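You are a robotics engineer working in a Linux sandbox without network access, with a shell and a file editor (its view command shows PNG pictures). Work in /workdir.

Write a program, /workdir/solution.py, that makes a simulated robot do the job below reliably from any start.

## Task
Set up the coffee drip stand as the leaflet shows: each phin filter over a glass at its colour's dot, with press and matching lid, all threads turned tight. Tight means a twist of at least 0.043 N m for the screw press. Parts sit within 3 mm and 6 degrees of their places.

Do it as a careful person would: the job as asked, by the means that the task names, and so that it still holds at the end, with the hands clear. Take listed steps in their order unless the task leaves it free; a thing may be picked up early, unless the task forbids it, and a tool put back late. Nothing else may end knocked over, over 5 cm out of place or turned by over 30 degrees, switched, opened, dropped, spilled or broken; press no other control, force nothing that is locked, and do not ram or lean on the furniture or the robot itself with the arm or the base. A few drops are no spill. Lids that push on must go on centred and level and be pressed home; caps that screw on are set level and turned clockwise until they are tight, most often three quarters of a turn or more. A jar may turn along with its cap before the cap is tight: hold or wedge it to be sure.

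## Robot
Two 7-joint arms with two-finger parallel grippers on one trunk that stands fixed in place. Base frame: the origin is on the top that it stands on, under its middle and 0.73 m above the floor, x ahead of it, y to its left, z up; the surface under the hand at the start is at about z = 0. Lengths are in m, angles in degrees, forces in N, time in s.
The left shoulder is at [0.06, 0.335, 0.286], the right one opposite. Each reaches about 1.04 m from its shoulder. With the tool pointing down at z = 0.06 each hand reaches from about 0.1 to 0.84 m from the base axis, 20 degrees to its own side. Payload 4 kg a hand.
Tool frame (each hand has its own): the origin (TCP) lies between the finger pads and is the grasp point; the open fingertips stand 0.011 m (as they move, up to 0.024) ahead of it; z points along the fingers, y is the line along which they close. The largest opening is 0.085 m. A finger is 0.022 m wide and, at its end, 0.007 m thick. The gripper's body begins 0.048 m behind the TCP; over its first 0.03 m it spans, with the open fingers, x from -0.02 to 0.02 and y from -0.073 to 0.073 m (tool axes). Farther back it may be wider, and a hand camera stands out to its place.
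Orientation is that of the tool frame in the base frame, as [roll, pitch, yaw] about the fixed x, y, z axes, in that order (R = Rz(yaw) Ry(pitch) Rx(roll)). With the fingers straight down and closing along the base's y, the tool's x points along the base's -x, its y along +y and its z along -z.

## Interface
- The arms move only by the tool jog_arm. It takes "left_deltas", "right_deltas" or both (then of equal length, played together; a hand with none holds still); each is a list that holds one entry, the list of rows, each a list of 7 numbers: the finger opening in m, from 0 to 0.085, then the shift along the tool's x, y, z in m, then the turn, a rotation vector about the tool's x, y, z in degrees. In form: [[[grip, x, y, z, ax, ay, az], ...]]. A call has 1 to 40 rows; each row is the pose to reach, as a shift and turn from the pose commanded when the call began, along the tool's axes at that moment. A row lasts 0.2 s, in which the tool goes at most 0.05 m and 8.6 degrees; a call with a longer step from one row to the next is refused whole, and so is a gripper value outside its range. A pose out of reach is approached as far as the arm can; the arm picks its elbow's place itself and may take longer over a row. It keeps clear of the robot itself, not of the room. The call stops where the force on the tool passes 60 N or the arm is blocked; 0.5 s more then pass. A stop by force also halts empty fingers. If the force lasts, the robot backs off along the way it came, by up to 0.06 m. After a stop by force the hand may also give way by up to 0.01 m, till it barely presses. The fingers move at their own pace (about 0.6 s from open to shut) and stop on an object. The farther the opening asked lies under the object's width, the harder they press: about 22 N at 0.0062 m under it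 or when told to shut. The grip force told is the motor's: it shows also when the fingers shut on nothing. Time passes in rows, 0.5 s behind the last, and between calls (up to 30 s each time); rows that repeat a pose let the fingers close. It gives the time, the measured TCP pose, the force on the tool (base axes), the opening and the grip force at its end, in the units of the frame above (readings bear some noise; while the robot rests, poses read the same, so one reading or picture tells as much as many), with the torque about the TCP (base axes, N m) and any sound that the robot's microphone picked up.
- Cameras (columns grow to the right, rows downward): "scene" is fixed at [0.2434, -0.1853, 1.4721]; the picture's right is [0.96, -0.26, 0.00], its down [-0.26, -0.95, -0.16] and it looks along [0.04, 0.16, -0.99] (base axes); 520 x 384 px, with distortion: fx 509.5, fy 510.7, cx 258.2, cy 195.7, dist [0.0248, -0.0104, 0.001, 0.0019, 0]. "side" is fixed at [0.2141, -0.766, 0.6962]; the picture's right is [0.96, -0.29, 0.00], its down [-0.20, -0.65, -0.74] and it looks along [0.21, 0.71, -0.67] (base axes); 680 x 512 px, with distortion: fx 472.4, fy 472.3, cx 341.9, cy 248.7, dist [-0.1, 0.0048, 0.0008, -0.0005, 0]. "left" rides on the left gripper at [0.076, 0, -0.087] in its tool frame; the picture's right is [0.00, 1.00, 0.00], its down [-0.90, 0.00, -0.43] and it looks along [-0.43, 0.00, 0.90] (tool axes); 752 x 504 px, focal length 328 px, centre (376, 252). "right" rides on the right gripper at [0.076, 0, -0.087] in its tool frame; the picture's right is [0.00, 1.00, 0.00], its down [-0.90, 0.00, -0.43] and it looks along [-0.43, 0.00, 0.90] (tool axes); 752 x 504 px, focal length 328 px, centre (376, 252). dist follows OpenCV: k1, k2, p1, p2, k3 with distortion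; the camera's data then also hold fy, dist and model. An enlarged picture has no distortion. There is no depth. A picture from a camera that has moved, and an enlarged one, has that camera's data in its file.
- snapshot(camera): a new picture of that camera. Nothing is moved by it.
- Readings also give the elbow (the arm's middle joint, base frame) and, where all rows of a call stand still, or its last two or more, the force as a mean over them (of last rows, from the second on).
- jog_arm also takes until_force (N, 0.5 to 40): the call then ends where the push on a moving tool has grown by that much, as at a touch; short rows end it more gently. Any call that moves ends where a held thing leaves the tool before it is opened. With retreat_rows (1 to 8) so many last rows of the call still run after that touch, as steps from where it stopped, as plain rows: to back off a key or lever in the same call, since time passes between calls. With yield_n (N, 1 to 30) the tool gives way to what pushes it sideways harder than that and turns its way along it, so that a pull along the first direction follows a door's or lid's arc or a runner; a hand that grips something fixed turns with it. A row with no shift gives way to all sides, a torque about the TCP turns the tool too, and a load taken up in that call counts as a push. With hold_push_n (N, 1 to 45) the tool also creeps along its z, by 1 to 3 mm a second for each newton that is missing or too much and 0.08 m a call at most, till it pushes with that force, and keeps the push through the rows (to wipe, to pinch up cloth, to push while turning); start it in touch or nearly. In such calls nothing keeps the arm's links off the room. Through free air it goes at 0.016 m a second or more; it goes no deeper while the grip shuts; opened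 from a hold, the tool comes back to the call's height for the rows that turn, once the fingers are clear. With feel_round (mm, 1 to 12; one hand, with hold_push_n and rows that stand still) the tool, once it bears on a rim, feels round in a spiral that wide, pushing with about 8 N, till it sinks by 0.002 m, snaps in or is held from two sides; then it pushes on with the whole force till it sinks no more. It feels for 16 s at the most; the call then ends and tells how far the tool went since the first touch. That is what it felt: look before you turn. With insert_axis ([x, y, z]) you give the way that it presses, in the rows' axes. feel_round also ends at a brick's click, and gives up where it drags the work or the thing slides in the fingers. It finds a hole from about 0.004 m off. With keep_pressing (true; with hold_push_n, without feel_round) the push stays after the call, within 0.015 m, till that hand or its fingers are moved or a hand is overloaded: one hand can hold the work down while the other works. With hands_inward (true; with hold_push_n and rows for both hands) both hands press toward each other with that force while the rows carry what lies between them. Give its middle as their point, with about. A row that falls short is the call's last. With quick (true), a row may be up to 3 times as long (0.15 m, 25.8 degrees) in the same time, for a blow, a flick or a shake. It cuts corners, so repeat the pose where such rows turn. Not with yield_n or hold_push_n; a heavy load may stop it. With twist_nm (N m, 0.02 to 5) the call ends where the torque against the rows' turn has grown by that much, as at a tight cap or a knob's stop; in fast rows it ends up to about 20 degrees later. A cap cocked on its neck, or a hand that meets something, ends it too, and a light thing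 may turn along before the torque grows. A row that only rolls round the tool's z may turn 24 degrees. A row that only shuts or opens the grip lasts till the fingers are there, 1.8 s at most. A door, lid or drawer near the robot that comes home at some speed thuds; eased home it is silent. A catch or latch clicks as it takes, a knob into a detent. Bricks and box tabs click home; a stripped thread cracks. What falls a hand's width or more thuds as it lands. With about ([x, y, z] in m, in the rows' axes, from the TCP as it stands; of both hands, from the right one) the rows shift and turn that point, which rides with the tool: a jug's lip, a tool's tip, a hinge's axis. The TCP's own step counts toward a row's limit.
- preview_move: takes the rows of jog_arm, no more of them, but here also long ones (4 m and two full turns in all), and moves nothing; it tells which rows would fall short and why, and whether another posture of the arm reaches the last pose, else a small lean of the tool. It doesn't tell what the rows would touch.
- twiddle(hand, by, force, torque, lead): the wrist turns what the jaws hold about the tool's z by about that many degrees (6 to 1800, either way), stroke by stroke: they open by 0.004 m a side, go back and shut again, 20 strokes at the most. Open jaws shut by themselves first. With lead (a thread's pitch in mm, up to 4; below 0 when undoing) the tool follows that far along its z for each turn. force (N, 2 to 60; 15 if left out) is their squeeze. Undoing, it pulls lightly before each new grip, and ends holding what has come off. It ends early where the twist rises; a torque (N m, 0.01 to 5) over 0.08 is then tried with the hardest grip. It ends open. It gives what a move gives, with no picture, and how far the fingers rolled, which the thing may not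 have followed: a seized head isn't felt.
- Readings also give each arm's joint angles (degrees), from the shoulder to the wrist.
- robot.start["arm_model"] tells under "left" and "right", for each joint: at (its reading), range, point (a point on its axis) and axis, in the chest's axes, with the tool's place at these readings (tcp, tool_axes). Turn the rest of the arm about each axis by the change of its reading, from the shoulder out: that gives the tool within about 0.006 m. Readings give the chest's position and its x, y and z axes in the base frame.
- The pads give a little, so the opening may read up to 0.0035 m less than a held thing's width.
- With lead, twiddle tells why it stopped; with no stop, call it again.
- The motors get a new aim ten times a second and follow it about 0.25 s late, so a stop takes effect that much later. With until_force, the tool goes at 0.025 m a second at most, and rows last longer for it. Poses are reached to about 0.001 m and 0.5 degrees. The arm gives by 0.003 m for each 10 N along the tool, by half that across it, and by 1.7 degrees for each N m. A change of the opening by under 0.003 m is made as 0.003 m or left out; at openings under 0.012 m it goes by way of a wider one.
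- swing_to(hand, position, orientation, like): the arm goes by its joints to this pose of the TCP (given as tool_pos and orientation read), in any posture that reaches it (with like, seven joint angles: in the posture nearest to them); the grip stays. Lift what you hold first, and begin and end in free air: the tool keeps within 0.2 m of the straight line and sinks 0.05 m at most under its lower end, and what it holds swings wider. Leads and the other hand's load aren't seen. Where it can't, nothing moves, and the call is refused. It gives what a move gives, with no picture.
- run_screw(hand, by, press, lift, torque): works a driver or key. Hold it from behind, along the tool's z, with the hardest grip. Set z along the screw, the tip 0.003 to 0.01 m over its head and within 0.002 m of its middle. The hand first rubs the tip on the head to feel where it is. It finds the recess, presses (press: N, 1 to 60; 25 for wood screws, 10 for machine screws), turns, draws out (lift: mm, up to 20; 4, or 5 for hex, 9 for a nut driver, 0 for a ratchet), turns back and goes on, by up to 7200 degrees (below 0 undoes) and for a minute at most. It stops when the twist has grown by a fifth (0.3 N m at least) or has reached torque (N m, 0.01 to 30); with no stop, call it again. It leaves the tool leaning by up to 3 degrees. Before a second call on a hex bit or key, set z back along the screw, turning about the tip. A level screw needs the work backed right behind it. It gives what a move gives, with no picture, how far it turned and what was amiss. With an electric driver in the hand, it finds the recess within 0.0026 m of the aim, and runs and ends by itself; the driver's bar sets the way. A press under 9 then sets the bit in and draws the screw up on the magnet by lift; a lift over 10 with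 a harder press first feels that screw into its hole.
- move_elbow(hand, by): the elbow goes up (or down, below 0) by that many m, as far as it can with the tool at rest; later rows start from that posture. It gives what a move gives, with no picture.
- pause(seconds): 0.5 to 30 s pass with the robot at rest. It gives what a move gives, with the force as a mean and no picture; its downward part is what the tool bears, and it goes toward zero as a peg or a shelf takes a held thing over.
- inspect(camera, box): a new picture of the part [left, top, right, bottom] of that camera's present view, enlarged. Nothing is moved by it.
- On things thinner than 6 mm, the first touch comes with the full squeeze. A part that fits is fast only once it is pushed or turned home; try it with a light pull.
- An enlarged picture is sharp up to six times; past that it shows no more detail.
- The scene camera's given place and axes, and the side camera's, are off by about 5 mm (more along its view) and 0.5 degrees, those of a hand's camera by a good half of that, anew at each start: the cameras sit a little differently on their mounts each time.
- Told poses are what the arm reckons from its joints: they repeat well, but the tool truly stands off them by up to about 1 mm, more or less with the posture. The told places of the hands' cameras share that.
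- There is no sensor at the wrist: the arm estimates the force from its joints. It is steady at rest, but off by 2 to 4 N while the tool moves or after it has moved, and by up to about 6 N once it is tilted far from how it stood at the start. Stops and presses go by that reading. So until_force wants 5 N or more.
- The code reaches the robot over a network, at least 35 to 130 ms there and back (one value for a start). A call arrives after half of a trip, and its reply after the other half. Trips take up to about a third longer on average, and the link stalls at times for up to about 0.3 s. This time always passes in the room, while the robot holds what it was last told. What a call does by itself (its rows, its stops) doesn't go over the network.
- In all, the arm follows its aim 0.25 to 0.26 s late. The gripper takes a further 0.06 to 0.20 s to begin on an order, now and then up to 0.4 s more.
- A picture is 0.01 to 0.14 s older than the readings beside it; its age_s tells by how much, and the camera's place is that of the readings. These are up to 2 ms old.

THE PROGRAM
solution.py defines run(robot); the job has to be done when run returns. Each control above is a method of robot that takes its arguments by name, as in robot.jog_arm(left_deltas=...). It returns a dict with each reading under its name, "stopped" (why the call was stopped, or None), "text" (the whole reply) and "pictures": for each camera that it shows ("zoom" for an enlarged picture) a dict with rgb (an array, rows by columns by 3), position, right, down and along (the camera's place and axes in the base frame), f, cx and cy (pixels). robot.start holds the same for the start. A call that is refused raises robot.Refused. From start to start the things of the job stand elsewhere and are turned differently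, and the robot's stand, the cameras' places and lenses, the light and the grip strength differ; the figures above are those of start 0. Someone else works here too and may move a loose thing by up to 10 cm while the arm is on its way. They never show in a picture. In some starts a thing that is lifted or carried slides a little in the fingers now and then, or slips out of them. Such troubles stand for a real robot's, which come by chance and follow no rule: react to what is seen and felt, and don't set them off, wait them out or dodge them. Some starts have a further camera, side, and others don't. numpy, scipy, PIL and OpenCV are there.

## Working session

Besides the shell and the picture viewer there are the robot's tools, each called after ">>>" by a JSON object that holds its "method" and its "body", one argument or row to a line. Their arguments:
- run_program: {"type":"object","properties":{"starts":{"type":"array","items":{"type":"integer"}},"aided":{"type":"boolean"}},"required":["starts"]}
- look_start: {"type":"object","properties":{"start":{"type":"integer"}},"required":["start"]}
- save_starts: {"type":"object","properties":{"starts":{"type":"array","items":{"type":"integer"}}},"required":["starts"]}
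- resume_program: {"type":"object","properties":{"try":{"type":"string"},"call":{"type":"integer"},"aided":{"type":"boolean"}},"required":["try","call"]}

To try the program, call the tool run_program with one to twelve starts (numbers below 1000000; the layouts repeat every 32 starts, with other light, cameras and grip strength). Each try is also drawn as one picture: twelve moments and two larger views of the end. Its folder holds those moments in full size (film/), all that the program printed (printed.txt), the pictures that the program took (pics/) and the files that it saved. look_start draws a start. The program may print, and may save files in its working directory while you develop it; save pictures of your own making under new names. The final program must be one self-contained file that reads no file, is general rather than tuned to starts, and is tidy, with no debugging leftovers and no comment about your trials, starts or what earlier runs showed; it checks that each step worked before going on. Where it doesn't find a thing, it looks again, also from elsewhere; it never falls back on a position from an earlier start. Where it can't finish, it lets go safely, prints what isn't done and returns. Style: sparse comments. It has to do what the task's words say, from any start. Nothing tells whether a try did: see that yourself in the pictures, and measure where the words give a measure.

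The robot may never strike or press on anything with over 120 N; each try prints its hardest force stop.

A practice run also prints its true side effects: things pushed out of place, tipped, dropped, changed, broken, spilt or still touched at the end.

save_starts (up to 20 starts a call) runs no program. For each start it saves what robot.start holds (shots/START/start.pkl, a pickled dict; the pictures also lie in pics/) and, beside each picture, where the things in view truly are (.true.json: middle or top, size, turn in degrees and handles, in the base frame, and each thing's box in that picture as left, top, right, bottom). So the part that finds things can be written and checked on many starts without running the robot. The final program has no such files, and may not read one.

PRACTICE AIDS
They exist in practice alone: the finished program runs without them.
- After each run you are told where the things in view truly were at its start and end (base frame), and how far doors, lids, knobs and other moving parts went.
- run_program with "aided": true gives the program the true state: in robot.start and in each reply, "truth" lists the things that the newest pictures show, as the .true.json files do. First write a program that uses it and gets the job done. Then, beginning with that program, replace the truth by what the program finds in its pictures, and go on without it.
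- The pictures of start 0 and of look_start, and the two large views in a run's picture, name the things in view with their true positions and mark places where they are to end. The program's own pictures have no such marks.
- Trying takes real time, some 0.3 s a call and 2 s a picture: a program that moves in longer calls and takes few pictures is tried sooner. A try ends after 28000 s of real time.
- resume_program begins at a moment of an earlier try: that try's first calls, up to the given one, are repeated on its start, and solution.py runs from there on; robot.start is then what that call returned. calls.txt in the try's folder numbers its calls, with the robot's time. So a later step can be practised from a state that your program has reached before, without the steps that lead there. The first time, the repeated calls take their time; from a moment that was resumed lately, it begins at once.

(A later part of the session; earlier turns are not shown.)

>>> {"method": "run_program", "body": {
  "starts": [0,3]
}}

```text
start 0: the program ran to its end; ended at 68 s after 55 calls; force stops 0; side effects: none; picture: runs/007_start0/film.png
truly, at the start (base frame, m): drip stand middle [0.318, 0.079, 0.059], turned -152.0 degrees; filter shelf middle [0.294, -0.381, 0.021], turned -4.0 degrees; drip glass middle [0.208, -0.196, 0.042], turned -94.0 degrees; gold phin middle [0.355, 0.304, 0.037], turned -90.0 degrees; gold phin lid middle [0.462, 0.434, 0.025], turned -90.0 degrees; drip glass middle [0.308, -0.204, 0.042], turned -94.0 degrees; red phin middle [0.462, 0.304, 0.037], turned -90.0 degrees; red phin lid middle [0.248, 0.434, 0.025], turned -90.0 degrees; drip glass middle [0.407, -0.212, 0.042], turned -94.0 degrees; blue phin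 middle [0.248, 0.304, 0.037], turned -90.0 degrees; blue phin lid middle [0.355, 0.434, 0.025], turned -90.0 degrees; screw press middle [0.201, -0.283, 0.032], turned -94.0 degrees; screw press middle [0.301, -0.29, 0.032], turned -94.0 degrees; screw press middle [0.401, -0.298, 0.032], turned -94.0 degrees; table chilli sauce bottle flip cap middle [0.43, 0.699, 0.177], turned to -0.0 degrees (shut 0.0, open 150.0); table chilli sauce bottle middle [0.43, 0.7, 0.091], turned 20.0 degrees
truly, at the end (base frame, m): drip stand middle [0.318, 0.079, 0.059], turned -152.0 degrees; filter shelf middle [0.294, -0.381, 0.021], turned -4.0 degrees; drip glass middle [0.208, -0.196, 0.042], turned -94.0 degrees; gold phin middle [0.355, 0.304, 0.037], turned -90.0 degrees; gold phin lid middle [0.462, 0.434, 0.025], turned -90.0 degrees; drip glass middle [0.308, -0.204, 0.042], turned -94.0 degrees; red phin middle [0.462, 0.304, 0.037], turned -90.0 degrees; red phin lid middle [0.248, 0.434, 0.025], turned -90.0 degrees; drip glass middle [0.407, -0.212, 0.042], turned -94.0 degrees; blue phin middle [0.248, 0.304, 0.037], turned -90.0 degrees; blue phin lid middle [0.355, 0.434, 0.025], turned -90.0 degrees; screw press middle [0.201, -0.283, 0.032], turned -94.0 degrees; screw press middle [0.301, -0.29, 0.032], turned -94.0 degrees; screw press middle [0.401, -0.298, 0.032], turned -94.0 degrees; phin tray middle [0.355, 0.389, 0.007], turned -90.0 degrees; yellow t-shirt middle [0.664, 0.201, 0.034], its own corners (two of the hem, then the upper outer ends) [[0.733, 0.201, 0.002], [0.676, 0.202, 0.001], [0.636, 0.295, 0.001], [0.723, 0.12, 0.005]], the middle of its top edge [0.572, 0.207, 0.002], 21% lying open
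truly, parts that move: table chilli sauce bottle flip cap turns from 0 (shut) to 150 (open) degrees: -0 at the start, -0 to -0 on the way, -0 at the end
.8 [ 0.  0. -3.] err [-0.1 -0.  -0.8] [-0.09  0.05  0.  ] [ 0.9 -1.9 -1.1] [0.2  0.08 0.12]
30.8 [-0.5 -0.5 -3. ] err [0.1 0.5 0.2] [-0.09  0.05  0.  ] [ 1.5 -1.5 -1.3] [0.22 0.19 0.09]
31.8 [ 0.  0. -3.] err [0.1 0.1 0. ] [-0.09  0.05  0.  ] [ 0.4 -2.  -1.5] [0.28 0.04 0.  ]
32.8 [ 0.  0. -3.] err [-0.1  0.5 -0.2] [0. 0. 0.] [ 1.2 -2.  -1.4] [0.3  0.36 0.07]
33.8 [0. 0. 0.] err [-0.   0.3 -0.1] [0. 0. 0.] [ 1.2 -2.  -1.4] [0.3  0.32 0.06]
34.7 [ 0.  0. 20.] err [-0.1  0.3  0.1] [0. 0. 0.] [ 0.9 -3.5 -1.4] [0.54 0.1  0.11]
35.7 [ 0.  0. 20.] err [0.1 0.4 0.8] [0. 0. 0.] [-0.3 -2.3 -1.6] [ 0.32 -0.04  0.06]
36.7 [  0.   0. -20.] err [ 0.1 -0.5  0. ] [-0.09  0.05  0.  ] [ 0.  -3.9  0.2] [ 0.49  0.03 -0.04]
37.7 [20.  0.  0.] err [0.  0.3 0.3] [-0.04  0.14 -0.  ] [ 1.  -1.3 -0.9] [0.12 0.19 0.05]
38.6 [  0.   0. -10.] err [-0.1  0.4  0.3] [-0.09  0.05  0.  ] [ 0.6 -2.   0.5] [0.27 0.03 0.14]
39.6 [ 0. 20.  0.] err [-0.6 -0.   0.1] [-0.09  0.05  0.  ] [ 0.  -2.8  0.4] [ 0.6  -0.13  0.17]
40.6 [  0.   0. -10.] err [-0.1  0.1  0. ] [-0.09  0.05  0.  ] [ 1.3 -1.7 -0.3] [0.2  0.19 0.01]
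pause [-0.1  0.1  0. ]
t: 63.9
left_tool_pos: [0.3001, 0.3002, 0.3501]
left_orientation: [-180.0, 40.2, 40.0]
left_force: [3.0, -0.1, -0.1]
left_torque: [-0.06, 0.4, -0.15]
left_gripper_width: 0.085
left_grasp_force: 0.1
left_joint angles: [-7.3, 15.0, 9.0, 94.8, -17.9, 107.7, -22.9]
left_elbow: [0.1681, 0.349, 0.692]
right_tool_pos: [0.3, -0.4998, 0.3002]
right_orientation: [-179.8, 0.0, -29.9]
right_force: [1.7, -0.8, 0.1]
right_torque: [0.2, 0.46, 0.2]
right_gripper_width: 0.0807
right_grasp_force: 0.0
right_joint angles: [-26.5, -0.9, 9.1, 108.9, -0.1, 72.1, 5.7]
right_elbow: [0.0518, -0.332, 0.707]
chest position: [0.0, -0.0, 0.2858]
chest axes: [[1.0, 0.0, 0.0], [0.0, 1.0, 0.0], [0.0, 0.0, 1.0]]
t: 68.3
left_tool_pos: [0.3, 0.3002, 0.3501]
left_orientation: [-180.0, 40.2, 40.0]
left_force: [3.0, -0.1, -0.1]
left_torque: [-0.04, 0.39, -0.15]
left_gripper_width: 0.085
left_grasp_force: 0.0
left_joint angles: [-7.3, 15.0, 9.0, 94.8, -17.9, 107.7, -22.9]
left_elbow: [0.1681, 0.349, 0.692]
right_tool_pos: [0.3199, 0.0798, 0.2495]
right_orientation: [-180.0, 0.0, 100.0]
right_force: [0.1, -1.5, -1.4]
right_torque: [0.19, -0.02, -0.01]
right_gripper_width: 0.0807
right_grasp_force: 0.1
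right_joint angles: [55.3, 26.7, -3.4, 82.5, 1.6, 70.9, 41.1]
right_elbow: [0.1721, -0.1779, 0.662]
chest position: [0.0, -0.0, 0.2858]
chest axes: [[1.0, 0.0, 0.0], [0.0, 1.0, 0.0], [0.0, 0.0, 1.0]]

start 3: the program ran to its end; ended at 71 s after 55 calls; force stops 0; side effects: none; picture: runs/007_start3/film.png
truly, at the start (base frame, m): drip stand middle [0.237, 0.096, 0.059], turned -169.0 degrees; filter shelf middle [0.335, -0.42, 0.021], turned 7.0 degrees; drip glass middle [0.237, -0.205, 0.042], turned -89.0 degrees; gold phin middle [0.378, 0.291, 0.037], turned -94.0 degrees; gold phin lid middle [0.493, 0.414, 0.025], turned -94.0 degrees; drip glass middle [0.337, -0.203, 0.042], turned -89.0 degrees; red phin middle [0.484, 0.284, 0.037], turned -94.0 degrees; red phin lid middle [0.279, 0.428, 0.025], turned -94.0 degrees; drip glass middle [0.437, -0.202, 0.042], turned -89.0 degrees; blue phin middle [0.271, 0.298, 0.037], turned -94.0 degrees; blue phin lid middle [0.386, 0.421, 0.025], turned -94.0 degrees; screw press middle [0.238, -0.292, 0.032], turned -89.0 degrees; screw press middle [0.338, -0.29, 0.032], turned -89.0 degrees; screw press middle [0.438, -0.289, 0.032], turned -89.0 degrees; phin tray middle [0.383, 0.376, 0.007], turned -94.0 degrees; drip stand leaflet middle [0.66, -0.192, 0.133], turned -82.0 degrees
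truly, at the end (base frame, m): drip stand middle [0.237, 0.096, 0.059], turned -169.0 degrees; filter shelf middle [0.335, -0.42, 0.021], turned 7.0 degrees; drip glass middle [0.237, -0.205, 0.042], turned -89.0 degrees; gold phin middle [0.378, 0.291, 0.037], turned -94.0 degrees; gold phin lid middle [0.493, 0.414, 0.025], turned -94.0 degrees; drip glass middle [0.337, -0.203, 0.042], turned -89.0 degrees; red phin middle [0.484, 0.284, 0.037], turned -94.0 degrees; red phin lid middle [0.279, 0.428, 0.025], turned -94.0 degrees; drip glass middle [0.437, -0.202, 0.042], turned -89.0 degrees; blue phin middle [0.271, 0.298, 0.037], turned -94.0 degrees; blue phin lid middle [0.386, 0.421, 0.025], turned -94.0 degrees; screw press middle [0.238, -0.292, 0.032], turned -89.0 degrees; screw press middle [0.338, -0.29, 0.032], turned -89.0 degrees; screw press middle [0.438, -0.289, 0.032], turned -89.0 degrees; phin tray middle [0.383, 0.376, 0.007], turned -94.0 degrees; yellow t-shirt middle [0.664, 0.201, 0.034], its own corners (two of the hem, then the upper outer ends) [[0.733, 0.201, 0.002], [0.676, 0.202, 0.001], [0.636, 0.295, 0.001], [0.723, 0.12, 0.005]], the middle of its top edge [0.572, 0.207, 0.002], 21% lying open
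 -0.2 -0.3] [0. 0. 0.] [-0.6  0.9  1.1] [-0.04 -0.01 -0.26]
32.9 [-0.5 -0.5 -3. ] err [ 0.3  0.3 -0.6] [0. 0. 0.] [-1.2  1.1 -0.4] [-0.09 -0.27 -0.25]
33.9 [ 0.  0. -3.] err [ 0.6  0.6 -0.3] [0. 0. 0.] [ 2.   0.8 -1. ] [-0.09  0.18 -0.29]
34.9 [ 0.  0. -3.] err [ 0.2  0.7 -0.7] [0. 0. 0.] [ 0.7  1.2 -0.1] [-0.3  -0.06 -0.22]
35.9 [0. 0. 0.] err [ 0.3  0.7 -0.3] [0. 0. 0.] [ 0.6  1.2 -0.1] [-0.29 -0.07 -0.22]
36.9 [ 0.  0. 20.] err [0.5 0.1 0.1] [ 0.04 -0.14  0.  ] [ 0.4  0.1 -1.4] [ 0.02  0.01 -0.3 ]
37.9 [ 0.  0. 20.] err [-0.2 -0.2 -0.4] [ 0.09 -0.05  0.  ] [ 1.2 -0.3 -4.1] [ 0.12  0.14 -0.33]
38.9 [  0.   0. -20.] err [ 0.1  0.2 -0.3] [-0.05 -0.09  0.  ] [ 0.2  1.  -1.1] [ 0.    0.25 -0.19]
39.9 [20.  0.  0.] err [ 0.3  0.2 -0.2] [0. 0. 0.] [-2.6  2.3 -0.9] [-0.45 -0.51 -0.33]
40.9 [  0.   0. -10.] err [-0.   0.6 -0.4] [0. 0. 0.] [-2.8  0.2 -1.2] [ 0.03 -0.38 -0.41]
41.9 [ 0. 20.  0.] err [-0.4  0.5 -0.7] [-0.05 -0.09  0.  ] [-0.7 -1.  -1. ] [ 0.18 -0.19 -0.38]
42.9 [  0.   0. -10.] err [-0.3  0.5 -1. ] [0. 0. 0.] [-0.5  0.  -0.7] [ 0.05 -0.15 -0.22]
pause [-0.2  0.6 -0.5]
t: 66.6
left_tool_pos: [0.3009, 0.3002, 0.3494]
left_orientation: [-179.9, 39.9, 39.9]
left_force: [-0.4, 0.9, 1.4]
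left_torque: [0.13, -0.29, 0.12]
left_gripper_width: 0.0853
left_grasp_force: 0.1
left_joint angles: [118.1, -25.1, 114.5, 96.1, -5.5, 101.9, -47.0]
left_elbow: [0.154, 0.476, 0.6688]
right_tool_pos: [0.2996, -0.4998, 0.2999]
right_orientation: [-179.9, -0.2, -29.7]
right_force: [0.2, 1.8, -1.4]
right_torque: [-0.15, 0.04, -0.25]
right_gripper_width: 0.0805
right_grasp_force: 0.0
right_joint angles: [-23.7, -1.2, 11.8, 109.2, 0.1, 71.8, 5.8]
right_elbow: [0.051, -0.3321, 0.7069]
chest position: [-0.0001, -0.0002, 0.2858]
chest axes: [[1.0, 0.0, 0.0], [0.0, 1.0, 0.0], [0.0, 0.0, 1.0]]
t: 70.9
left_tool_pos: [0.3008, 0.3002, 0.3494]
left_orientation: [-179.9, 39.9, 39.9]
left_force: [-0.4, 0.9, 1.4]
left_torque: [0.12, -0.3, 0.13]
left_gripper_width: 0.0853
left_grasp_force: 0.0
left_joint angles: [118.1, -25.1, 114.5, 96.1, -5.5, 101.9, -47.0]
left_elbow: [0.154, 0.476, 0.6688]
right_tool_pos: [0.3198, 0.0801, 0.2496]
right_orientation: [180.0, 0.2, 99.9]
right_force: [0.9, -0.2, -2.5]
right_torque: [-0.02, 0.04, -0.2]
right_gripper_width: 0.0805
right_grasp_force: 0.0
right_joint angles: [55.3, 26.8, -3.5, 82.2, 1.8, 71.1, 40.9]
right_elbow: [0.172, -0.177, 0.6609]
chest position: [-0.0001, -0.0002, 0.2858]
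chest axes: [[1.0, 0.0, 0.0], [0.0, 1.0, 0.0], [0.0, 0.0, 1.0]]
```

```bash
cd /workdir; ls -la --time-style=full-iso runs/*/printed.txt runs/*/solution.py | tail -6; cat $(ls -d runs/* | tail -2 | head -1)/printed.txt
```

```text
-rw-r--r-- 1 agent agent  3014 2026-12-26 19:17:33.444408149 +0000 runs/006_start0/printed.txt
-rw-r--r-- 1 agent agent 34405 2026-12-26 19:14:59.973497042 +0000 runs/006_start0/solution.py
-rw-r--r-- 1 agent agent  4962 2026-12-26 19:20:42.257961290 +0000 runs/007_start0/printed.txt
-rw-r--r-- 1 agent agent 34392 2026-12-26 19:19:20.998662074 +0000 runs/007_start0/solution.py
-rw-r--r-- 1 agent agent  5006 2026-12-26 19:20:46.767041092 +0000 runs/007_start3/printed.txt
-rw-r--r-- 1 agent agent 34392 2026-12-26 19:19:22.905051700 +0000 runs/007_start3/solution.py
[68.4 26.1 17.1 80.2 -7.7 74.9  9.1]
8.9 None [68.3 26.1 17.  80.3 -7.6 74.9  9.3] [0.1339, -0.1591, 0.6631] ht_elbow: [0.1339, -0.1591, 0.6631]
right hand out of reach, approached as far as the arm can: row 1
chest position: [0.0, -0.0, 0.2858]
chest axes: [[1.0, 0.0, 0.0], [0.0, 1.0, 0.0], [0.0, 0.0, 1.0]]
9.6 [0. 0. 0.] err [0. 0. 0.] [0. 0. 0.] [ 1.  -1.2 -1.6] [0.31 0.16 0.04]
10.4 [0. 0. 0.] err [ 0.   0.  -0.1] [0. 0. 0.] [ 1.  -1.3 -1.6] [0.33 0.16 0.04]
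11.2 [0.3 0.  0. ] err [-0.2  0.  -0.1] [0. 0. 0.] [ 1.  -1.2 -1.6] [0.31 0.16 0.04]
12.0 [0.3 0.  0. ] err [-0.5  0.  -0.1] [0. 0. 0.] [ 1.  -1.3 -1.6] [0.32 0.16 0.03]
12.8 [0.3 0.  0. ] err [ 0.  -0.5  0.1] [0. 0. 0.] [ 1.2 -1.6 -1. ] [0.31 0.21 0.02]
13.6 [0.3 0.  0. ] err [-0.4 -0.5  0. ] [-0.09  0.05  0.  ] [ 1.2 -1.5 -1. ] [0.29 0.22 0.02]
14.3 [-0.3  0.   0. ] err [-0.1 -0.5  0. ] [0. 0. 0.] [ 1.3 -1.5 -1.1] [0.29 0.23 0.02]
15.1 [-0.3  0.   0. ] err [ 0.2 -0.5  0. ] [0. 0. 0.] [ 1.1 -1.5 -1. ] [0.29 0.21 0.02]
15.9 [-0.3  0.   0. ] err [-0.6  0.1  0.1] [-0.09  0.05  0.  ] [ 1.4 -3.  -0.4] [ 0.43  0.21 -0.13]
16.7 [-0.3  0.   0. ] err [-0.1  0.   0.3] [0. 0. 0.] [ 1.3 -3.  -0.4] [ 0.43  0.2  -0.12]
17.4 [0.  0.3 0. ] err [-0.1 -0.3  0.2] [0. 0. 0.] [ 1.2 -3.  -0.4] [ 0.43  0.18 -0.12]
18.2 [0.  0.3 0. ] err [0.1 0.4 0. ] [0. 0. 0.] [ 1.3 -2.2 -0.2] [ 0.33  0.28 -0.03]
19.0 [0.  0.3 0. ] err [ 0.1 -0.   0. ] [0. 0. 0.] [ 1.4 -2.3 -0.2] [ 0.35  0.29 -0.03]
19.8 [ 0.  -0.3  0. ] err [0.1 0.3 0. ] [0. 0. 0.] [ 1.5 -2.2 -0.2] [ 0.34  0.3  -0.03]
20.6 [ 0.  -0.3  0. ] err [0.1 0.6 0. ] [0. 0. 0.] [ 1.5 -2.1 -0.2] [ 0.32  0.3  -0.03]
21.4 [ 0.  -0.3  0. ] err [-0.1 -0.1 -0.2] [0. 0. 0.] [ 1.4 -1.8 -0.4] [ 0.31  0.31 -0.02]
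22.1 [ 0.  -0.3  0. ] err [-0.1  0.3 -0.2] [0. 0. 0.] [ 1.4 -1.9 -0.3] [ 0.32  0.31 -0.01]
22.9 [0. 0. 0.] err [-0.1  0.3 -0.2] [0. 0. 0.] [ 1.4 -1.8 -0.4] [ 0.29  0.31 -0.01]
23.9 [  0.   0. -10.] err [ 0.1  0.4 -0.4] [-0.09  0.05  0.  ] [ 0.8 -2.6 -2.4] [ 0.44  0.09 -0.1 ]
24.9 [  0.   0. -10.] err [-0.2  0.1 -0.6] [-0.09  0.05  0.  ] [ 1.3 -2.9  0.1] [0.41 0.17 0.09]
25.9 [  0.   0. -10.] err [-0.3 -0.2  0.3] [-0.09  0.05  0.  ] [ 0.2 -2.4  0.1] [0.34 0.09 0.13]
26.9 [ 0.5  0.  -3. ] err [-0.9  0.2  0.5] [-0.09  0.05  0.  ] [ 0.  -0.7  0.8] [0.11 0.23 0.11]
27.9 [ 0.  0. -3.] err [-0.7  0.1  0. ] [-0.09  0.05  0.  ] [ 0.1 -0.7  1.3] [0.25 0.11 0.15]
28.9 [ 0.   0.5 -3. ] err [-0.2 -0.1  0.5] [0. 0. 0.] [ 0.3 -0.8  0. ] [0.19 0.09 0.2 ]
29.8 [ 0.  0. -3.] err [-0.1 -0.  -0.8] [-0.09  0.05  0.  ] [ 0.9 -1.9 -1.1] [0.2  0.08 0.12]
30.8 [-0.5 -0.5 -3. ] err [0.1 0.5 0.2] [-0.09  0.05  0.  ] [ 1.5 -1.5 -1.3] [0.22 0.19 0.09]
31.8 [ 0.  0. -3.] err [0.1 0.1 0. ] [-0.09  0.05  0.  ] [ 0.4 -2.  -1.5] [0.28 0.04 0.  ]
32.8 [ 0.  0. -3.] err [-0.1  0.5 -0.2] [0. 0. 0.] [ 1.2 -2.  -1.4] [0.3  0.36 0.07]
33.8 [0. 0. 0.] err [-0.   0.3 -0.1] [0. 0. 0.] [ 1.2 -2.  -1.4] [0.3  0.32 0.06]
34.7 [ 0.  0. 20.] err [-0.1  0.3  0.1] [0. 0. 0.] [ 0.9 -3.5 -1.4] [0.54 0.1  0.11]
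35.7 [ 0.  0. 20.] err [0.1 0.4 0.8] [0. 0. 0.] [-0.3 -2.3 -1.6] [ 0.32 -0.04  0.06]
36.7 [  0.   0. -20.] err [ 0.1 -0.5  0. ] [-0.09  0.05  0.  ] [ 0.  -3.9  0.2] [ 0.49  0.03 -0.04]
37.7 [20.  0.  0.] err [0.  0.3 0.3] [-0.04  0.14 -0.  ] [ 1.  -1.3 -0.9] [0.12 0.19 0.05]
38.6 [  0.   0. -10.] err [-0.1  0.4  0.3] [-0.09  0.05  0.  ] [ 0.6 -2.   0.5] [0.27 0.03 0.14]
39.6 [ 0. 20.  0.] err [-0.6 -0.   0.1] [-0.09  0.05  0.  ] [ 0.  -2.8  0.4] [ 0.6  -0.13  0.17]
40.6 [  0.   0. -10.] err [-0.1  0.1  0. ] [-0.09  0.05  0.  ] [ 1.3 -1.7 -0.3] [0.2  0.19 0.01]
pause [-0.1  0.1  0. ]
t: 63.9
left_tool_pos: [0.3001, 0.3002, 0.3501]
left_orientation: [-180.0, 40.2, 40.0]
left_force: [3.0, -0.1, -0.1]
left_torque: [-0.06, 0.4, -0.15]
left_gripper_width: 0.085
left_grasp_force: 0.1
left_joint angles: [-7.3, 15.0, 9.0, 94.8, -17.9, 107.7, -22.9]
left_elbow: [0.1681, 0.349, 0.692]
right_tool_pos: [0.3, -0.4998, 0.3002]
right_orientation: [-179.8, 0.0, -29.9]
right_force: [1.7, -0.8, 0.1]
right_torque: [0.2, 0.46, 0.2]
right_gripper_width: 0.0807
right_grasp_force: 0.0
right_joint angles: [-26.5, -0.9, 9.1, 108.9, -0.1, 72.1, 5.7]
right_elbow: [0.0518, -0.332, 0.707]
chest position: [0.0, -0.0, 0.2858]
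chest axes: [[1.0, 0.0, 0.0], [0.0, 1.0, 0.0], [0.0, 0.0, 1.0]]
t: 68.3
left_tool_pos: [0.3, 0.3002, 0.3501]
left_orientation: [-180.0, 40.2, 40.0]
left_force: [3.0, -0.1, -0.1]
left_torque: [-0.04, 0.39, -0.15]
left_gripper_width: 0.085
left_grasp_force: 0.0
left_joint angles: [-7.3, 15.0, 9.0, 94.8, -17.9, 107.7, -22.9]
left_elbow: [0.1681, 0.349, 0.692]
right_tool_pos: [0.3199, 0.0798, 0.2495]
right_orientation: [-180.0, 0.0, 100.0]
right_force: [0.1, -1.5, -1.4]
right_torque: [0.19, -0.02, -0.01]
right_gripper_width: 0.0807
right_grasp_force: 0.1
right_joint angles: [55.3, 26.7, -3.4, 82.5, 1.6, 70.9, 41.1]
right_elbow: [0.1721, -0.1779, 0.662]
chest position: [0.0, -0.0, 0.2858]
chest axes: [[1.0, 0.0, 0.0], [0.0, 1.0, 0.0], [0.0, 0.0, 1.0]]
```

```bash
cd /workdir; ls; ls src dev runs; cat src/a_geometry.py src/b_vision.py
```

```text
dev
pics
runs
shots
solution.py
src
start0
v
dev:
M0.pkl
base0.py
lib.py
meas.py
mont.py
t1.py
t2.py
t3.py
t4.py
t5.py
t6.py
vis0.py

runs:
003_start0
004_start0
005_start0
006_start0
007_start0
007_start3

src:
a_geometry.py
b_vision.py
c_hand.py
d_job.py
z_exp1.py
z_exp2.py
"""Sets up the phin coffee drip stand in the leaflet's order: glasses, shelf, phins, presses, lids.

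Things are found by fitting models of their edges to the pictures of the hand cameras.
"""
from functools import cached_property

import cv2
import numpy as np
from scipy import ndimage
from scipy.spatial.transform import Rotation

MM = 0.001
DEG = np.pi / 180
UP = np.array([0.0, 0.0, 1.0])


class Trouble(Exception):
    """A step didn't work."""


def unit(v):
    return v / np.maximum(np.linalg.norm(v, axis=-1, keepdims=True), 1e-12)


def turn(vector):
    return Rotation.from_rotvec(vector).as_matrix()


def rotvec(matrix):
    return Rotation.from_matrix(matrix).as_rotvec()


def spin(angle):
    return turn(angle * UP)


def wrap(angle):
    return (angle + np.pi) % (2 * np.pi) - np.pi


def swing(a, b):
    """The shortest turn that takes direction a to b, as a rotation vector."""
    axis = np.cross(a, b)
    return unit(axis) * np.arctan2(np.linalg.norm(axis), a @ b)


class Pose:
    def __init__(self, p=(0, 0, 0), R=np.eye(3)):
        self.p, self.R = np.array(p, float), np.array(R, float)

    def __matmul__(self, other):
        return Pose(self.to_world(other.p), self.R @ other.R)

    def inv(self):
        return Pose(-self.p @ self.R, self.R.T)

    def to_world(self, points):
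        return np.asarray(points) @ self.R.T + self.p

    def to_local(self, points):
        return (np.asarray(points) - self.p) @ self.R

    def raised(self, height):
        return Pose(self.p + height * UP, self.R)

    @property
    def axis(self):
        return self.R[:, 2]

    @property
    def tilt(self):
        return np.arccos(np.clip(self.R[2, 2], -1, 1))


# Edges are rows of a point and its tangent.

def ring(radius, z, x=0.0, y=0.0):
    n = int(np.clip(radius / MM * 2.5, 12, 64))
    a = (np.arange(n) + 0.5) * 2 * np.pi / n
    return np.c_[x + radius * np.cos(a), y + radius * np.sin(a), np.full(n, z), -np.sin(a), np.cos(a), np.zeros(n)]


def line(a, b):
    a, b = np.array(a, float), np.array(b, float)
    n = max(2, int(np.linalg.norm(b - a) / (3 * MM)))
    return np.c_[a + np.outer((np.arange(n) + 0.5) / n, b - a), np.tile(unit(b - a), (n, 1))]


class Lathe:
    """A solid of revolution, by its (radius, height) profile in mm.

    rings: the corners of the profile that show as circles; walls: its pieces that show as outlines.
    """

    def __init__(self, profile, rings, walls, x=0.0, clear=False):
        self.profile, self.at = np.array(profile) * MM, np.array([x, 0, 0])
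        self.rings = np.vstack([ring(*self.profile[i]) for i in rings])
        self.walls, self.clear = walls, clear

    def edges(self, eye):
        eye, found = eye - self.at, [self.rings]
        for i in self.walls:
            (r0, z0), (r1, z1) = self.profile[i:i + 2]
            c = (r0 + (r1 - r0) * (eye[2] - z0) / (z1 - z0)) / max(np.hypot(*eye[:2]), 1e-6)
            if abs(c) < 0.9:
                for a in np.arctan2(eye[1], eye[0]) + np.arccos(c) * np.array([1, -1]):
                    found.append(line((r0 * np.cos(a), r0 * np.sin(a), z0), (r1 * np.cos(a), r1 * np.sin(a), z1)))
        return np.vstack(found) + np.r_[self.at, 0, 0, 0]

    def hides(self, points, eye):
        p, d = (points - self.at)[:, None], unit(eye - points)[:, None]
        (r0, z0), (r1, z1) = self.profile[:-1].T, self.profile[1:].T
        dz = np.where(z1 == z0, 0.01 * MM, z1 - z0)
        k = (r1 - r0) / dz
        r, dr = r0 + k * (p[..., 2] - z0), k * d[..., 2]
        a = d[..., 0] ** 2 + d[..., 1] ** 2 - dr ** 2 + 1e-12
        b = p[..., 0] * d[..., 0] + p[..., 1] * d[..., 1] - r * dr
        disc = b * b - a * (p[..., 0] ** 2 + p[..., 1] ** 2 - r * r)
        t = (np.array([1, -1])[:, None, None] * np.sqrt(np.abs(disc)) - b) / a
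        s = (p[..., 2] + t * d[..., 2] - z0) / dz
        return ((disc > 0) & (t > 0.4 * MM) & (s >= 0) & (s <= 1)).any(axis=(0, 2))

    def gap(self, points):
        p = (points - self.at)[..., None, :]
        (r0, z0), (r1, z1) = self.profile[:-1].T, self.profile[1:].T
        out = np.hypot(p[..., 0], p[..., 1]) - np.maximum(r0, r1)
        over = np.abs(p[..., 2] - (z0 + z1) / 2) - np.abs(z1 - z0) / 2
        return np.hypot(np.maximum(out, 0), np.maximum(over, 0)).min(axis=-1)


class Block:
    """A box between two corners in mm, with round holes (x, radius) through it and flat marks on top."""

    clear = False

    def __init__(self, low, high, holes=(), marks=()):
        self.low, self.high = np.minimum(low, high) * MM, np.maximum(low, high) * MM
        self.holes, self.marks = np.array(holes) * MM, np.array(marks) * MM

    @cached_property
    def outline(self):
        (x0, y0, z0), (x1, y1, z1) = self.low, self.high
        corners = [(x0, y0), (x1, y0), (x1, y1), (x0, y1)]
        found = [line((*corners[i - 1], z), (*corners[i], z)) for i in range(4) for z in (z0, z1)]
        found += [ring(r, z, x) for x, r in self.holes for z in (z0, z1)]
        return np.vstack(found + [ring(r, z1, x, y) for x, y, r in self.marks])

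    def edges(self, eye):
        return self.outline

    def hides(self, points, eye):
        d = unit(eye - points) + 1e-12
        t = np.stack([(self.low - points) / d, (self.high - points) / d])
        enter, leave = np.maximum(t.min(axis=0).max(axis=1), 0), t.max(axis=0).min(axis=1)
        hidden = leave > enter + 0.2 * MM
        for x, r in self.holes:
            ends = points + np.stack([enter, leave])[..., None] * d
            hidden &= np.hypot(ends[..., 0] - x, ends[..., 1]).max(axis=0) > r + 0.01 * MM
        return hidden

    def gap(self, points):
        return np.linalg.norm(points - np.clip(points, self.low, self.high), axis=-1)

    def skin(self):
        """Points all over the box's faces."""
        grid = [np.linspace(a, b, int((b - a) / 0.012) + 2) for a, b in zip(self.low, self.high)]
        points = np.stack(np.meshgrid(*grid), axis=-1).reshape(-1, 3)
        return points[(np.isclose(points, self.low) | np.isclose(points, self.high)).any(axis=1)]


class Shape:
    """size: half length and height; grip: the width gripped and the height that the fingertips go down to."""

    def __init__(self, name, solids, size=(0, 0), grip=(0, 0), paint=None):
        self.name, self.solids, self.paint = name, solids, paint
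        self.radius, self.height = np.array(size) * MM
        self.width, self.tips = np.array(grip) * MM
        self.round = isinstance(solids[0], Lathe)


class Thing:
    def __init__(self, shape, pose, colour=None):
        self.shape, self.pose, self.colour = shape, pose, colour

    def __str__(self):
        return f'{self.colour or ""} {self.shape.name}'.strip()

    @property
    def middle(self):
        return self.pose.to_world(UP * self.shape.height / 2)

    def hides(self, points, eye, own=False):
        points, eye = self.pose.to_local(points), self.pose.to_local(eye)
        return np.any([s.hides(points, eye) for s in self.shape.solids], axis=0)

    def gap(self, points):
        points = self.pose.to_local(points)
        return np.min([s.gap(points) for s in self.shape.solids], axis=0)

    def edges(self, eye, others=()):
        """Points and tangents of the edges that can be seen from eye."""
        edges = np.vstack([s.edges(self.pose.to_local(eye)) for s in self.shape.solids])
        points, tangents = self.pose.to_world(edges[:, :3]), edges[:, 3:] @ self.pose.R.T
        for thing in (self, *others):
            seen = ~thing.hides(points, eye)
            points, tangents = points[seen], tangents[seen]
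        return points, tangents


PITCH, DOT_Y, BASE_TOP, POST_X = 80 * MM, -41 * MM, 18 * MM, 126 * MM
STAND = Shape('stand', [
    Block((-140, -52, 0), (140, 52, 18), marks=[(x, y, r) for x in (-80, 0, 80) for y, r in ((0, 26.8), (-41, 7.9))]),
    *(Lathe([(7.5, 18), (7.5, 98), (3.9, 98), (3.9, 113), (2, 118), (0, 118)], [1, 4], [0, 2], x)
      for x in (-POST_X, POST_X))], (150, 118))
SHELF = Shape('shelf', [Block((-140, -28, 0), (140, 28, 12), [(-126, 4.7), (-80, 20.9), (0, 20.9), (80, 20.9), (126, 4.7)])],
              (143, 12), (56, 0.5))
GLASS = Shape('glass', [Lathe([(0, 1), (25.3, 1), (28.9, 71.5), (25.9, 71.5)], [1, 2, 3], [1], clear=True)],
              (29, 72), (57, 41))
PHIN = Shape('phin', [Lathe([(0, 0), (19.5, 0), (19.5, 8), (37, 8), (37, 10.3), (27.1, 13.7), (27.1, 59), (27.5, 60.4),
                             (26.7, 62), (24.6, 62), (24.5, 14.3), (0, 14.3)], [3, 4, 5, 7, 8, 9, 10], [5])],
             (37, 62), (55, 30), paint=(26, 60))
PRESS = Shape('press', [Lathe([(0, 0), (22.7, 0), (22.7, 3), (5.5, 3), (5.5, 39.4), (9.1, 39.4), (9.1, 51), (8, 52), (0, 52)],
                              [1, 2, 3, 5, 6, 7], [3, 5])], (23, 52), (18, 41))
LID = Shape('lid', [Lathe([(0, 0), (31, 0), (31, 7.8), (17.5, 23.7), (7, 23.7), (7, 35), (5.5, 37), (0, 37)],
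                          [1, 2, 3, 5], [2, 4])], (31, 37), (14, 26), paint=(21, 20))


def fingertip(opening):
    """How far the fingertips stand ahead of the TCP: they swing on links."""
    return 0.024 - 0.057 + np.sqrt(0.057 ** 2 - max(opening / 2 - 0.005, 0) ** 2)


def gripper(opening):
    half, tip = opening / 2 / MM, fingertip(opening) / MM
    blocks = [Block((-20, -half - 31, -78), (20, half + 31, -48))]
    for side in (-1, 1):
        blocks += [Block((-11.5, side * half, tip - 38), (11.5, side * (half + 8), tip)),
                   Block((-14, side * half, -48), (14, side * (half + 20), tip - 30))]
    return Shape('gripper', blocks)


CAMERA = Pose((0.076, 0, -0.087), np.array([(0, 1, 0), (-0.9026, 0, -0.4305), (-0.4305, 0, 0.9026)]).T)
WRIST = np.vstack([Block((-40, -40, -170), (40, 40, -78)).skin(), Block((30, -25, -125), (102, 25, -74)).skin()])


HUES = {'red': 355, 'gold': 42, 'blue': 218}
BINS = 12


class View:
    def __init__(self, picture, mount, fingers):
        u, _, vt = np.linalg.svd(np.array([picture['right'], picture['down'], picture['along']]).T)
        self.told = Pose(picture['position'], u @ vt)
        self.pose, self.fingers = self.told @ mount, fingers
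        self.f, self.centre = picture['f'], np.array([picture['cx'], picture['cy']]) - 0.5
        self.rgb = cv2.GaussianBlur(picture['rgb'].astype(np.float32), (0, 0), 0.8)
        self.size = np.array(self.rgb.shape[1::-1])

    def project(self, points):
        d = self.pose.to_local(points)
        return self.centre + self.f * d[..., :2] / np.maximum(d[..., 2:], MM)

    def on_level(self, uv, z):
        rays = np.c_[(uv - self.centre) / self.f, np.ones(len(uv))] @ self.pose.R.T
        return self.pose.p + rays * (z - self.pose.p[2]) / np.minimum(rays[:, 2:], -1e-3)

    def inside(self, uv):
        return ((uv > 3) & (uv < self.size - 4)).all(axis=-1)

    def shows(self, points):
        return self.inside(self.project(points)) & ~self.fingers.hides(points, self.pose.p)

    def scale(self, point):
        """Pixels per metre at a point."""
        return self.f / max(self.pose.to_local(point)[2], 0.05)

    def sample(self, uv):
        uv = uv.astype(np.float32)
        return cv2.remap(self.rgb, uv[..., 0], uv[..., 1], cv2.INTER_LINEAR, borderMode=cv2.BORDER_REPLICATE)

    def normals(self, points, tangents):
        uv = self.project(points)
        return uv, unit(self.project(points + 0.1 * MM * tangents) - uv)[..., ::-1] * [1, -1]

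    def crossings(self, uv, normals, reach):
        """Offsets and strengths of the picture's edges along each normal."""
        steps = np.arange(-reach - 2, reach + 3)
        path, side = uv[:, None] + steps[:, None] * normals[:, None], normals[:, None, ::-1] * [1, -1]
        colour = sum(self.sample(path + k * side) for k in (-1.5, 0, 1.5)) / 3
        slope = np.linalg.norm(colour[:, 2:] - colour[:, :-2], axis=2) / 2
        a, b, c = slope[:, :-2], slope[:, 1:-1], slope[:, 2:]
        peak = (b > a) & (b >= c)
        return steps[2:-2] + peak * (a - c) / np.minimum(2 * (a - 2 * b + c), -1e-6), peak * b ** 2 / (b ** 2 + 16)

    @cached_property
    def edge_maps(self):
        """For each direction, how much more edge there is near each pixel than in the other directions."""
        gx, gy = (cv2.Sobel(self.rgb, -1, *order) / 8 for order in ((1, 0), (0, 1)))
        c, s = (cv2.GaussianBlur(m.sum(axis=2), (0, 0), 0.7) for m in (gx * gx - gy * gy, 2 * gx * gy))
        power, angle = np.hypot(c, s), np.arctan2(s, c)
        maps = [power / (power + 16) * np.exp(4 * (np.cos(angle - 2 * np.pi * k / BINS) - 1)) for k in range(BINS)]
        maps = np.array([cv2.GaussianBlur(cv2.dilate(m.astype(np.float32), np.ones((3, 3))), (0, 0), 0.8) for m in maps])
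        maps -= maps.mean(axis=0)
        maps[:, [0, -1]] = maps[:, :, [0, -1]] = 0
        return maps

    def match(self, points, tangents, shifts):
        """A rough score for each shift of a set of edges."""
        normals = self.normals(points + shifts.mean(axis=0), tangents)[1]
        bins = np.round(np.arctan2(normals[:, 1], normals[:, 0]) / np.pi * BINS).astype(int) % BINS
        uv = np.clip(np.round(self.project(points + shifts[:, None])), 0, self.size - 1).astype(int)
        return self.edge_maps[bins, uv[..., 1], uv[..., 0]].sum(axis=1) / max(len(points), 1)

    def colour(self, points):
        """The name of the paint that most of the points show, or None."""
        points = points[self.shows(points)]
        if len(points) < 4:
            return None
        hue, saturation, _ = cv2.cvtColor(self.sample(self.project(points)[None]) / 255, cv2.COLOR_RGB2HSV)[0].T
        votes = {name: np.mean((np.abs((hue - h + 180) % 360 - 180) < 22) & (saturation > 0.2)) for name, h in HUES.items()}
        best = max(votes, key=votes.get)
        return best if votes[best] > 0.5 else None


def freedom(across, up, tilt, yaw=0.0):
    """How far a pose may be off, along and about the thing's own axes, from mm and degrees."""
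    return np.r_[np.broadcast_to(across, 2) * MM, up * MM, np.broadcast_to(tilt, 2) * DEG, yaw * DEG] + 1e-7


def fit(views, thing, free, reach, others=(), mount=None):
    """Moves thing.pose to where its edges meet those in the views, up to reach away.

    Returns the share of its edges that are then met. A camera mount, if given, is fitted as well.
    """
    prior = np.r_[free, freedom(6, 6, 0.8, 0.8) if mount else np.full(6, 1e-9)]
    pivot, total = Pose(UP * thing.shape.tips), np.zeros(12)
    scale = max(view.scale(thing.middle) for view in views)
    first, sharp = max(reach * scale, 4), max(0.8, 0.2 * MM * scale)
    for span in np.ceil(np.geomspace(first, 4 * sharp, 4)).astype(int):
        frame, rows, wanted = thing.pose @ pivot, [], 0
        for view in views:
            points, tangents = thing.edges(view.pose.p, [view.fingers, *others])
            uv, normals = view.normals(points, tangents)
            ok = view.inside(uv)
            wanted += 0.25 * len(thing.edges(view.pose.p)[0])
            if ok.any():
                d, q, normals = view.pose.to_local(points[ok]), frame.to_local(points[ok]), normals[ok]
                g = view.f / d[:, 2:] * np.c_[normals, -(normals * d[:, :2]).sum(axis=1) / d[:, 2]]
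                h = g @ view.pose.R.T @ frame.R
                rows.append((np.c_[h, np.cross(q, h), -g, -np.cross(d, g)], *view.crossings(uv[ok], normals, span)))
        if not rows:
            return 0.0
        jacobian, offsets, strengths = map(np.vstack, zip(*rows))
        step = np.zeros(12)
        for blur in np.geomspace(span / 2, max(sharp, span / 8), 8):
            pull = strengths * np.exp(-0.5 * ((offsets - (jacobian @ step)[:, None]) / blur) ** 2)
            mass = pull.sum(axis=1) + 1e-9
            weighted = jacobian.T * mass / (mass + 0.15) / (2 * blur) ** 2
            step = np.linalg.solve(weighted @ jacobian + np.diag(prior ** -2),
                                   weighted @ ((pull * offsets).sum(axis=1) / mass) - total / prior ** 2)
        total += step
        thing.pose = frame @ Pose(step[:3], turn(step[3:6])) @ pivot.inv()
        if mount:
            mount.p, mount.R = mount.to_world(step[6:9]), mount.R @ turn(step[9:])
            for view in views:
                view.pose = view.told @ mount
    met = np.abs(offsets - (jacobian @ step)[:, None]) < 1.5 * sharp
    return np.minimum(2 * (strengths * met).max(axis=1), 1).sum() / max(len(met), wanted)


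def scan(view, edges_at, z, count):
    """The places on level z at which a set of edges matches best. edges_at(place) gives them, seen from there."""
    step, n = 2 / view.scale(view.on_level(view.centre[None], z)[0]), 30
    xs, ys = np.arange(0.0, 0.7, step * n), np.arange(-0.65, 0.65, step * n)
    cells = (np.arange(n) - (n - 1) / 2) * step
    shifts = np.stack(np.meshgrid(cells, cells, 0, indexing='ij'), axis=-1).reshape(-1, 3)
    scores, places = np.zeros((len(xs), n, len(ys), n)), np.zeros((len(xs), n, len(ys), n, 3))
    for i, j in np.ndindex(len(xs), len(ys)):
        place = np.array([xs[i], ys[j], z])
        places[i, :, j] = (place + shifts).reshape(n, n, 3)
        seen = view.shows(place + shifts)
        if seen.any():
            scores[i, :, j] = (seen * view.match(*edges_at(place), shifts)).reshape(n, n)
    scores = scores.reshape(len(xs) * n, -1)
    peaks = np.flatnonzero((scores == ndimage.maximum_filter(scores, 7)) & (scores > 0.08))
    return places.reshape(-1, 3)[peaks[np.argsort(-scores.ravel()[peaks])][:count]]


def rows_of_rings(view, shape, radius, z, y):
    """Poses of a board, from pairs of its three rings."""
    def circle(place):
        edges = ring(radius, 0)
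        return edges[:, :3] + place, edges[:, 3:]

    places, poses = scan(view, circle, z, 24), []
    for i, j in np.ndindex(len(places), len(places)):
        along = places[j] - places[i]
        for first, steps in ((-1, 1), (0, 1), (-1, 2)):
            if abs(np.linalg.norm(along) - steps * PITCH) < 4 * MM * steps:
                pair = Pose((places[i] + places[j]) / 2, spin(np.arctan2(along[1], along[0])))
                poses.append(pair @ Pose((-(first + steps / 2) * PITCH, -y, -shape.solids[0].high[2])))
    return sorted(poses, key=lambda p: -view.match(*Thing(shape, p).edges(view.pose.p), np.zeros((1, 3)))[0])[:8]


def read_colour(view, thing):
    edges = ring(*np.array(thing.shape.paint) * MM)
    return view.colour(thing.pose.to_world(edges[:, :3]))


def detect(view, shape, others=()):
    """Things of a shape that stand upright in a view, with the share of their edges met, the best first."""
    if shape is STAND:
        poses, free = rows_of_rings(view, shape, 8 * MM, BASE_TOP, DOT_Y), freedom(4, 5, 0.7, 3)
    elif shape is SHELF:
        poses, free = rows_of_rings(view, shape, 21 * MM, 27 * MM, 0), freedom(6, 8, (8, 4), 3)
    else:
        places = scan(view, lambda p: Thing(shape, Pose(p)).edges(view.pose.p), 4 * MM, 12)
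        poses, free = [Pose(p) for p in places], freedom(3, 4, 1.5)
    found = []
    for pose in poses:
        thing = Thing(shape, pose)
        quality = fit([view], thing, free, 4 * MM if shape.round else 8 * MM, others)
        if shape.paint:
            thing.colour = read_colour(view, thing)
        if thing.colour or not shape.paint:
            found.append((quality, thing))
    kept = []
    for quality, thing in sorted(found, key=lambda f: -f[0]):
        if all(np.linalg.norm(thing.middle - other.middle) > 1.2 * shape.radius for _, other in kept):
            kept.append((quality, thing))
    return kept
```

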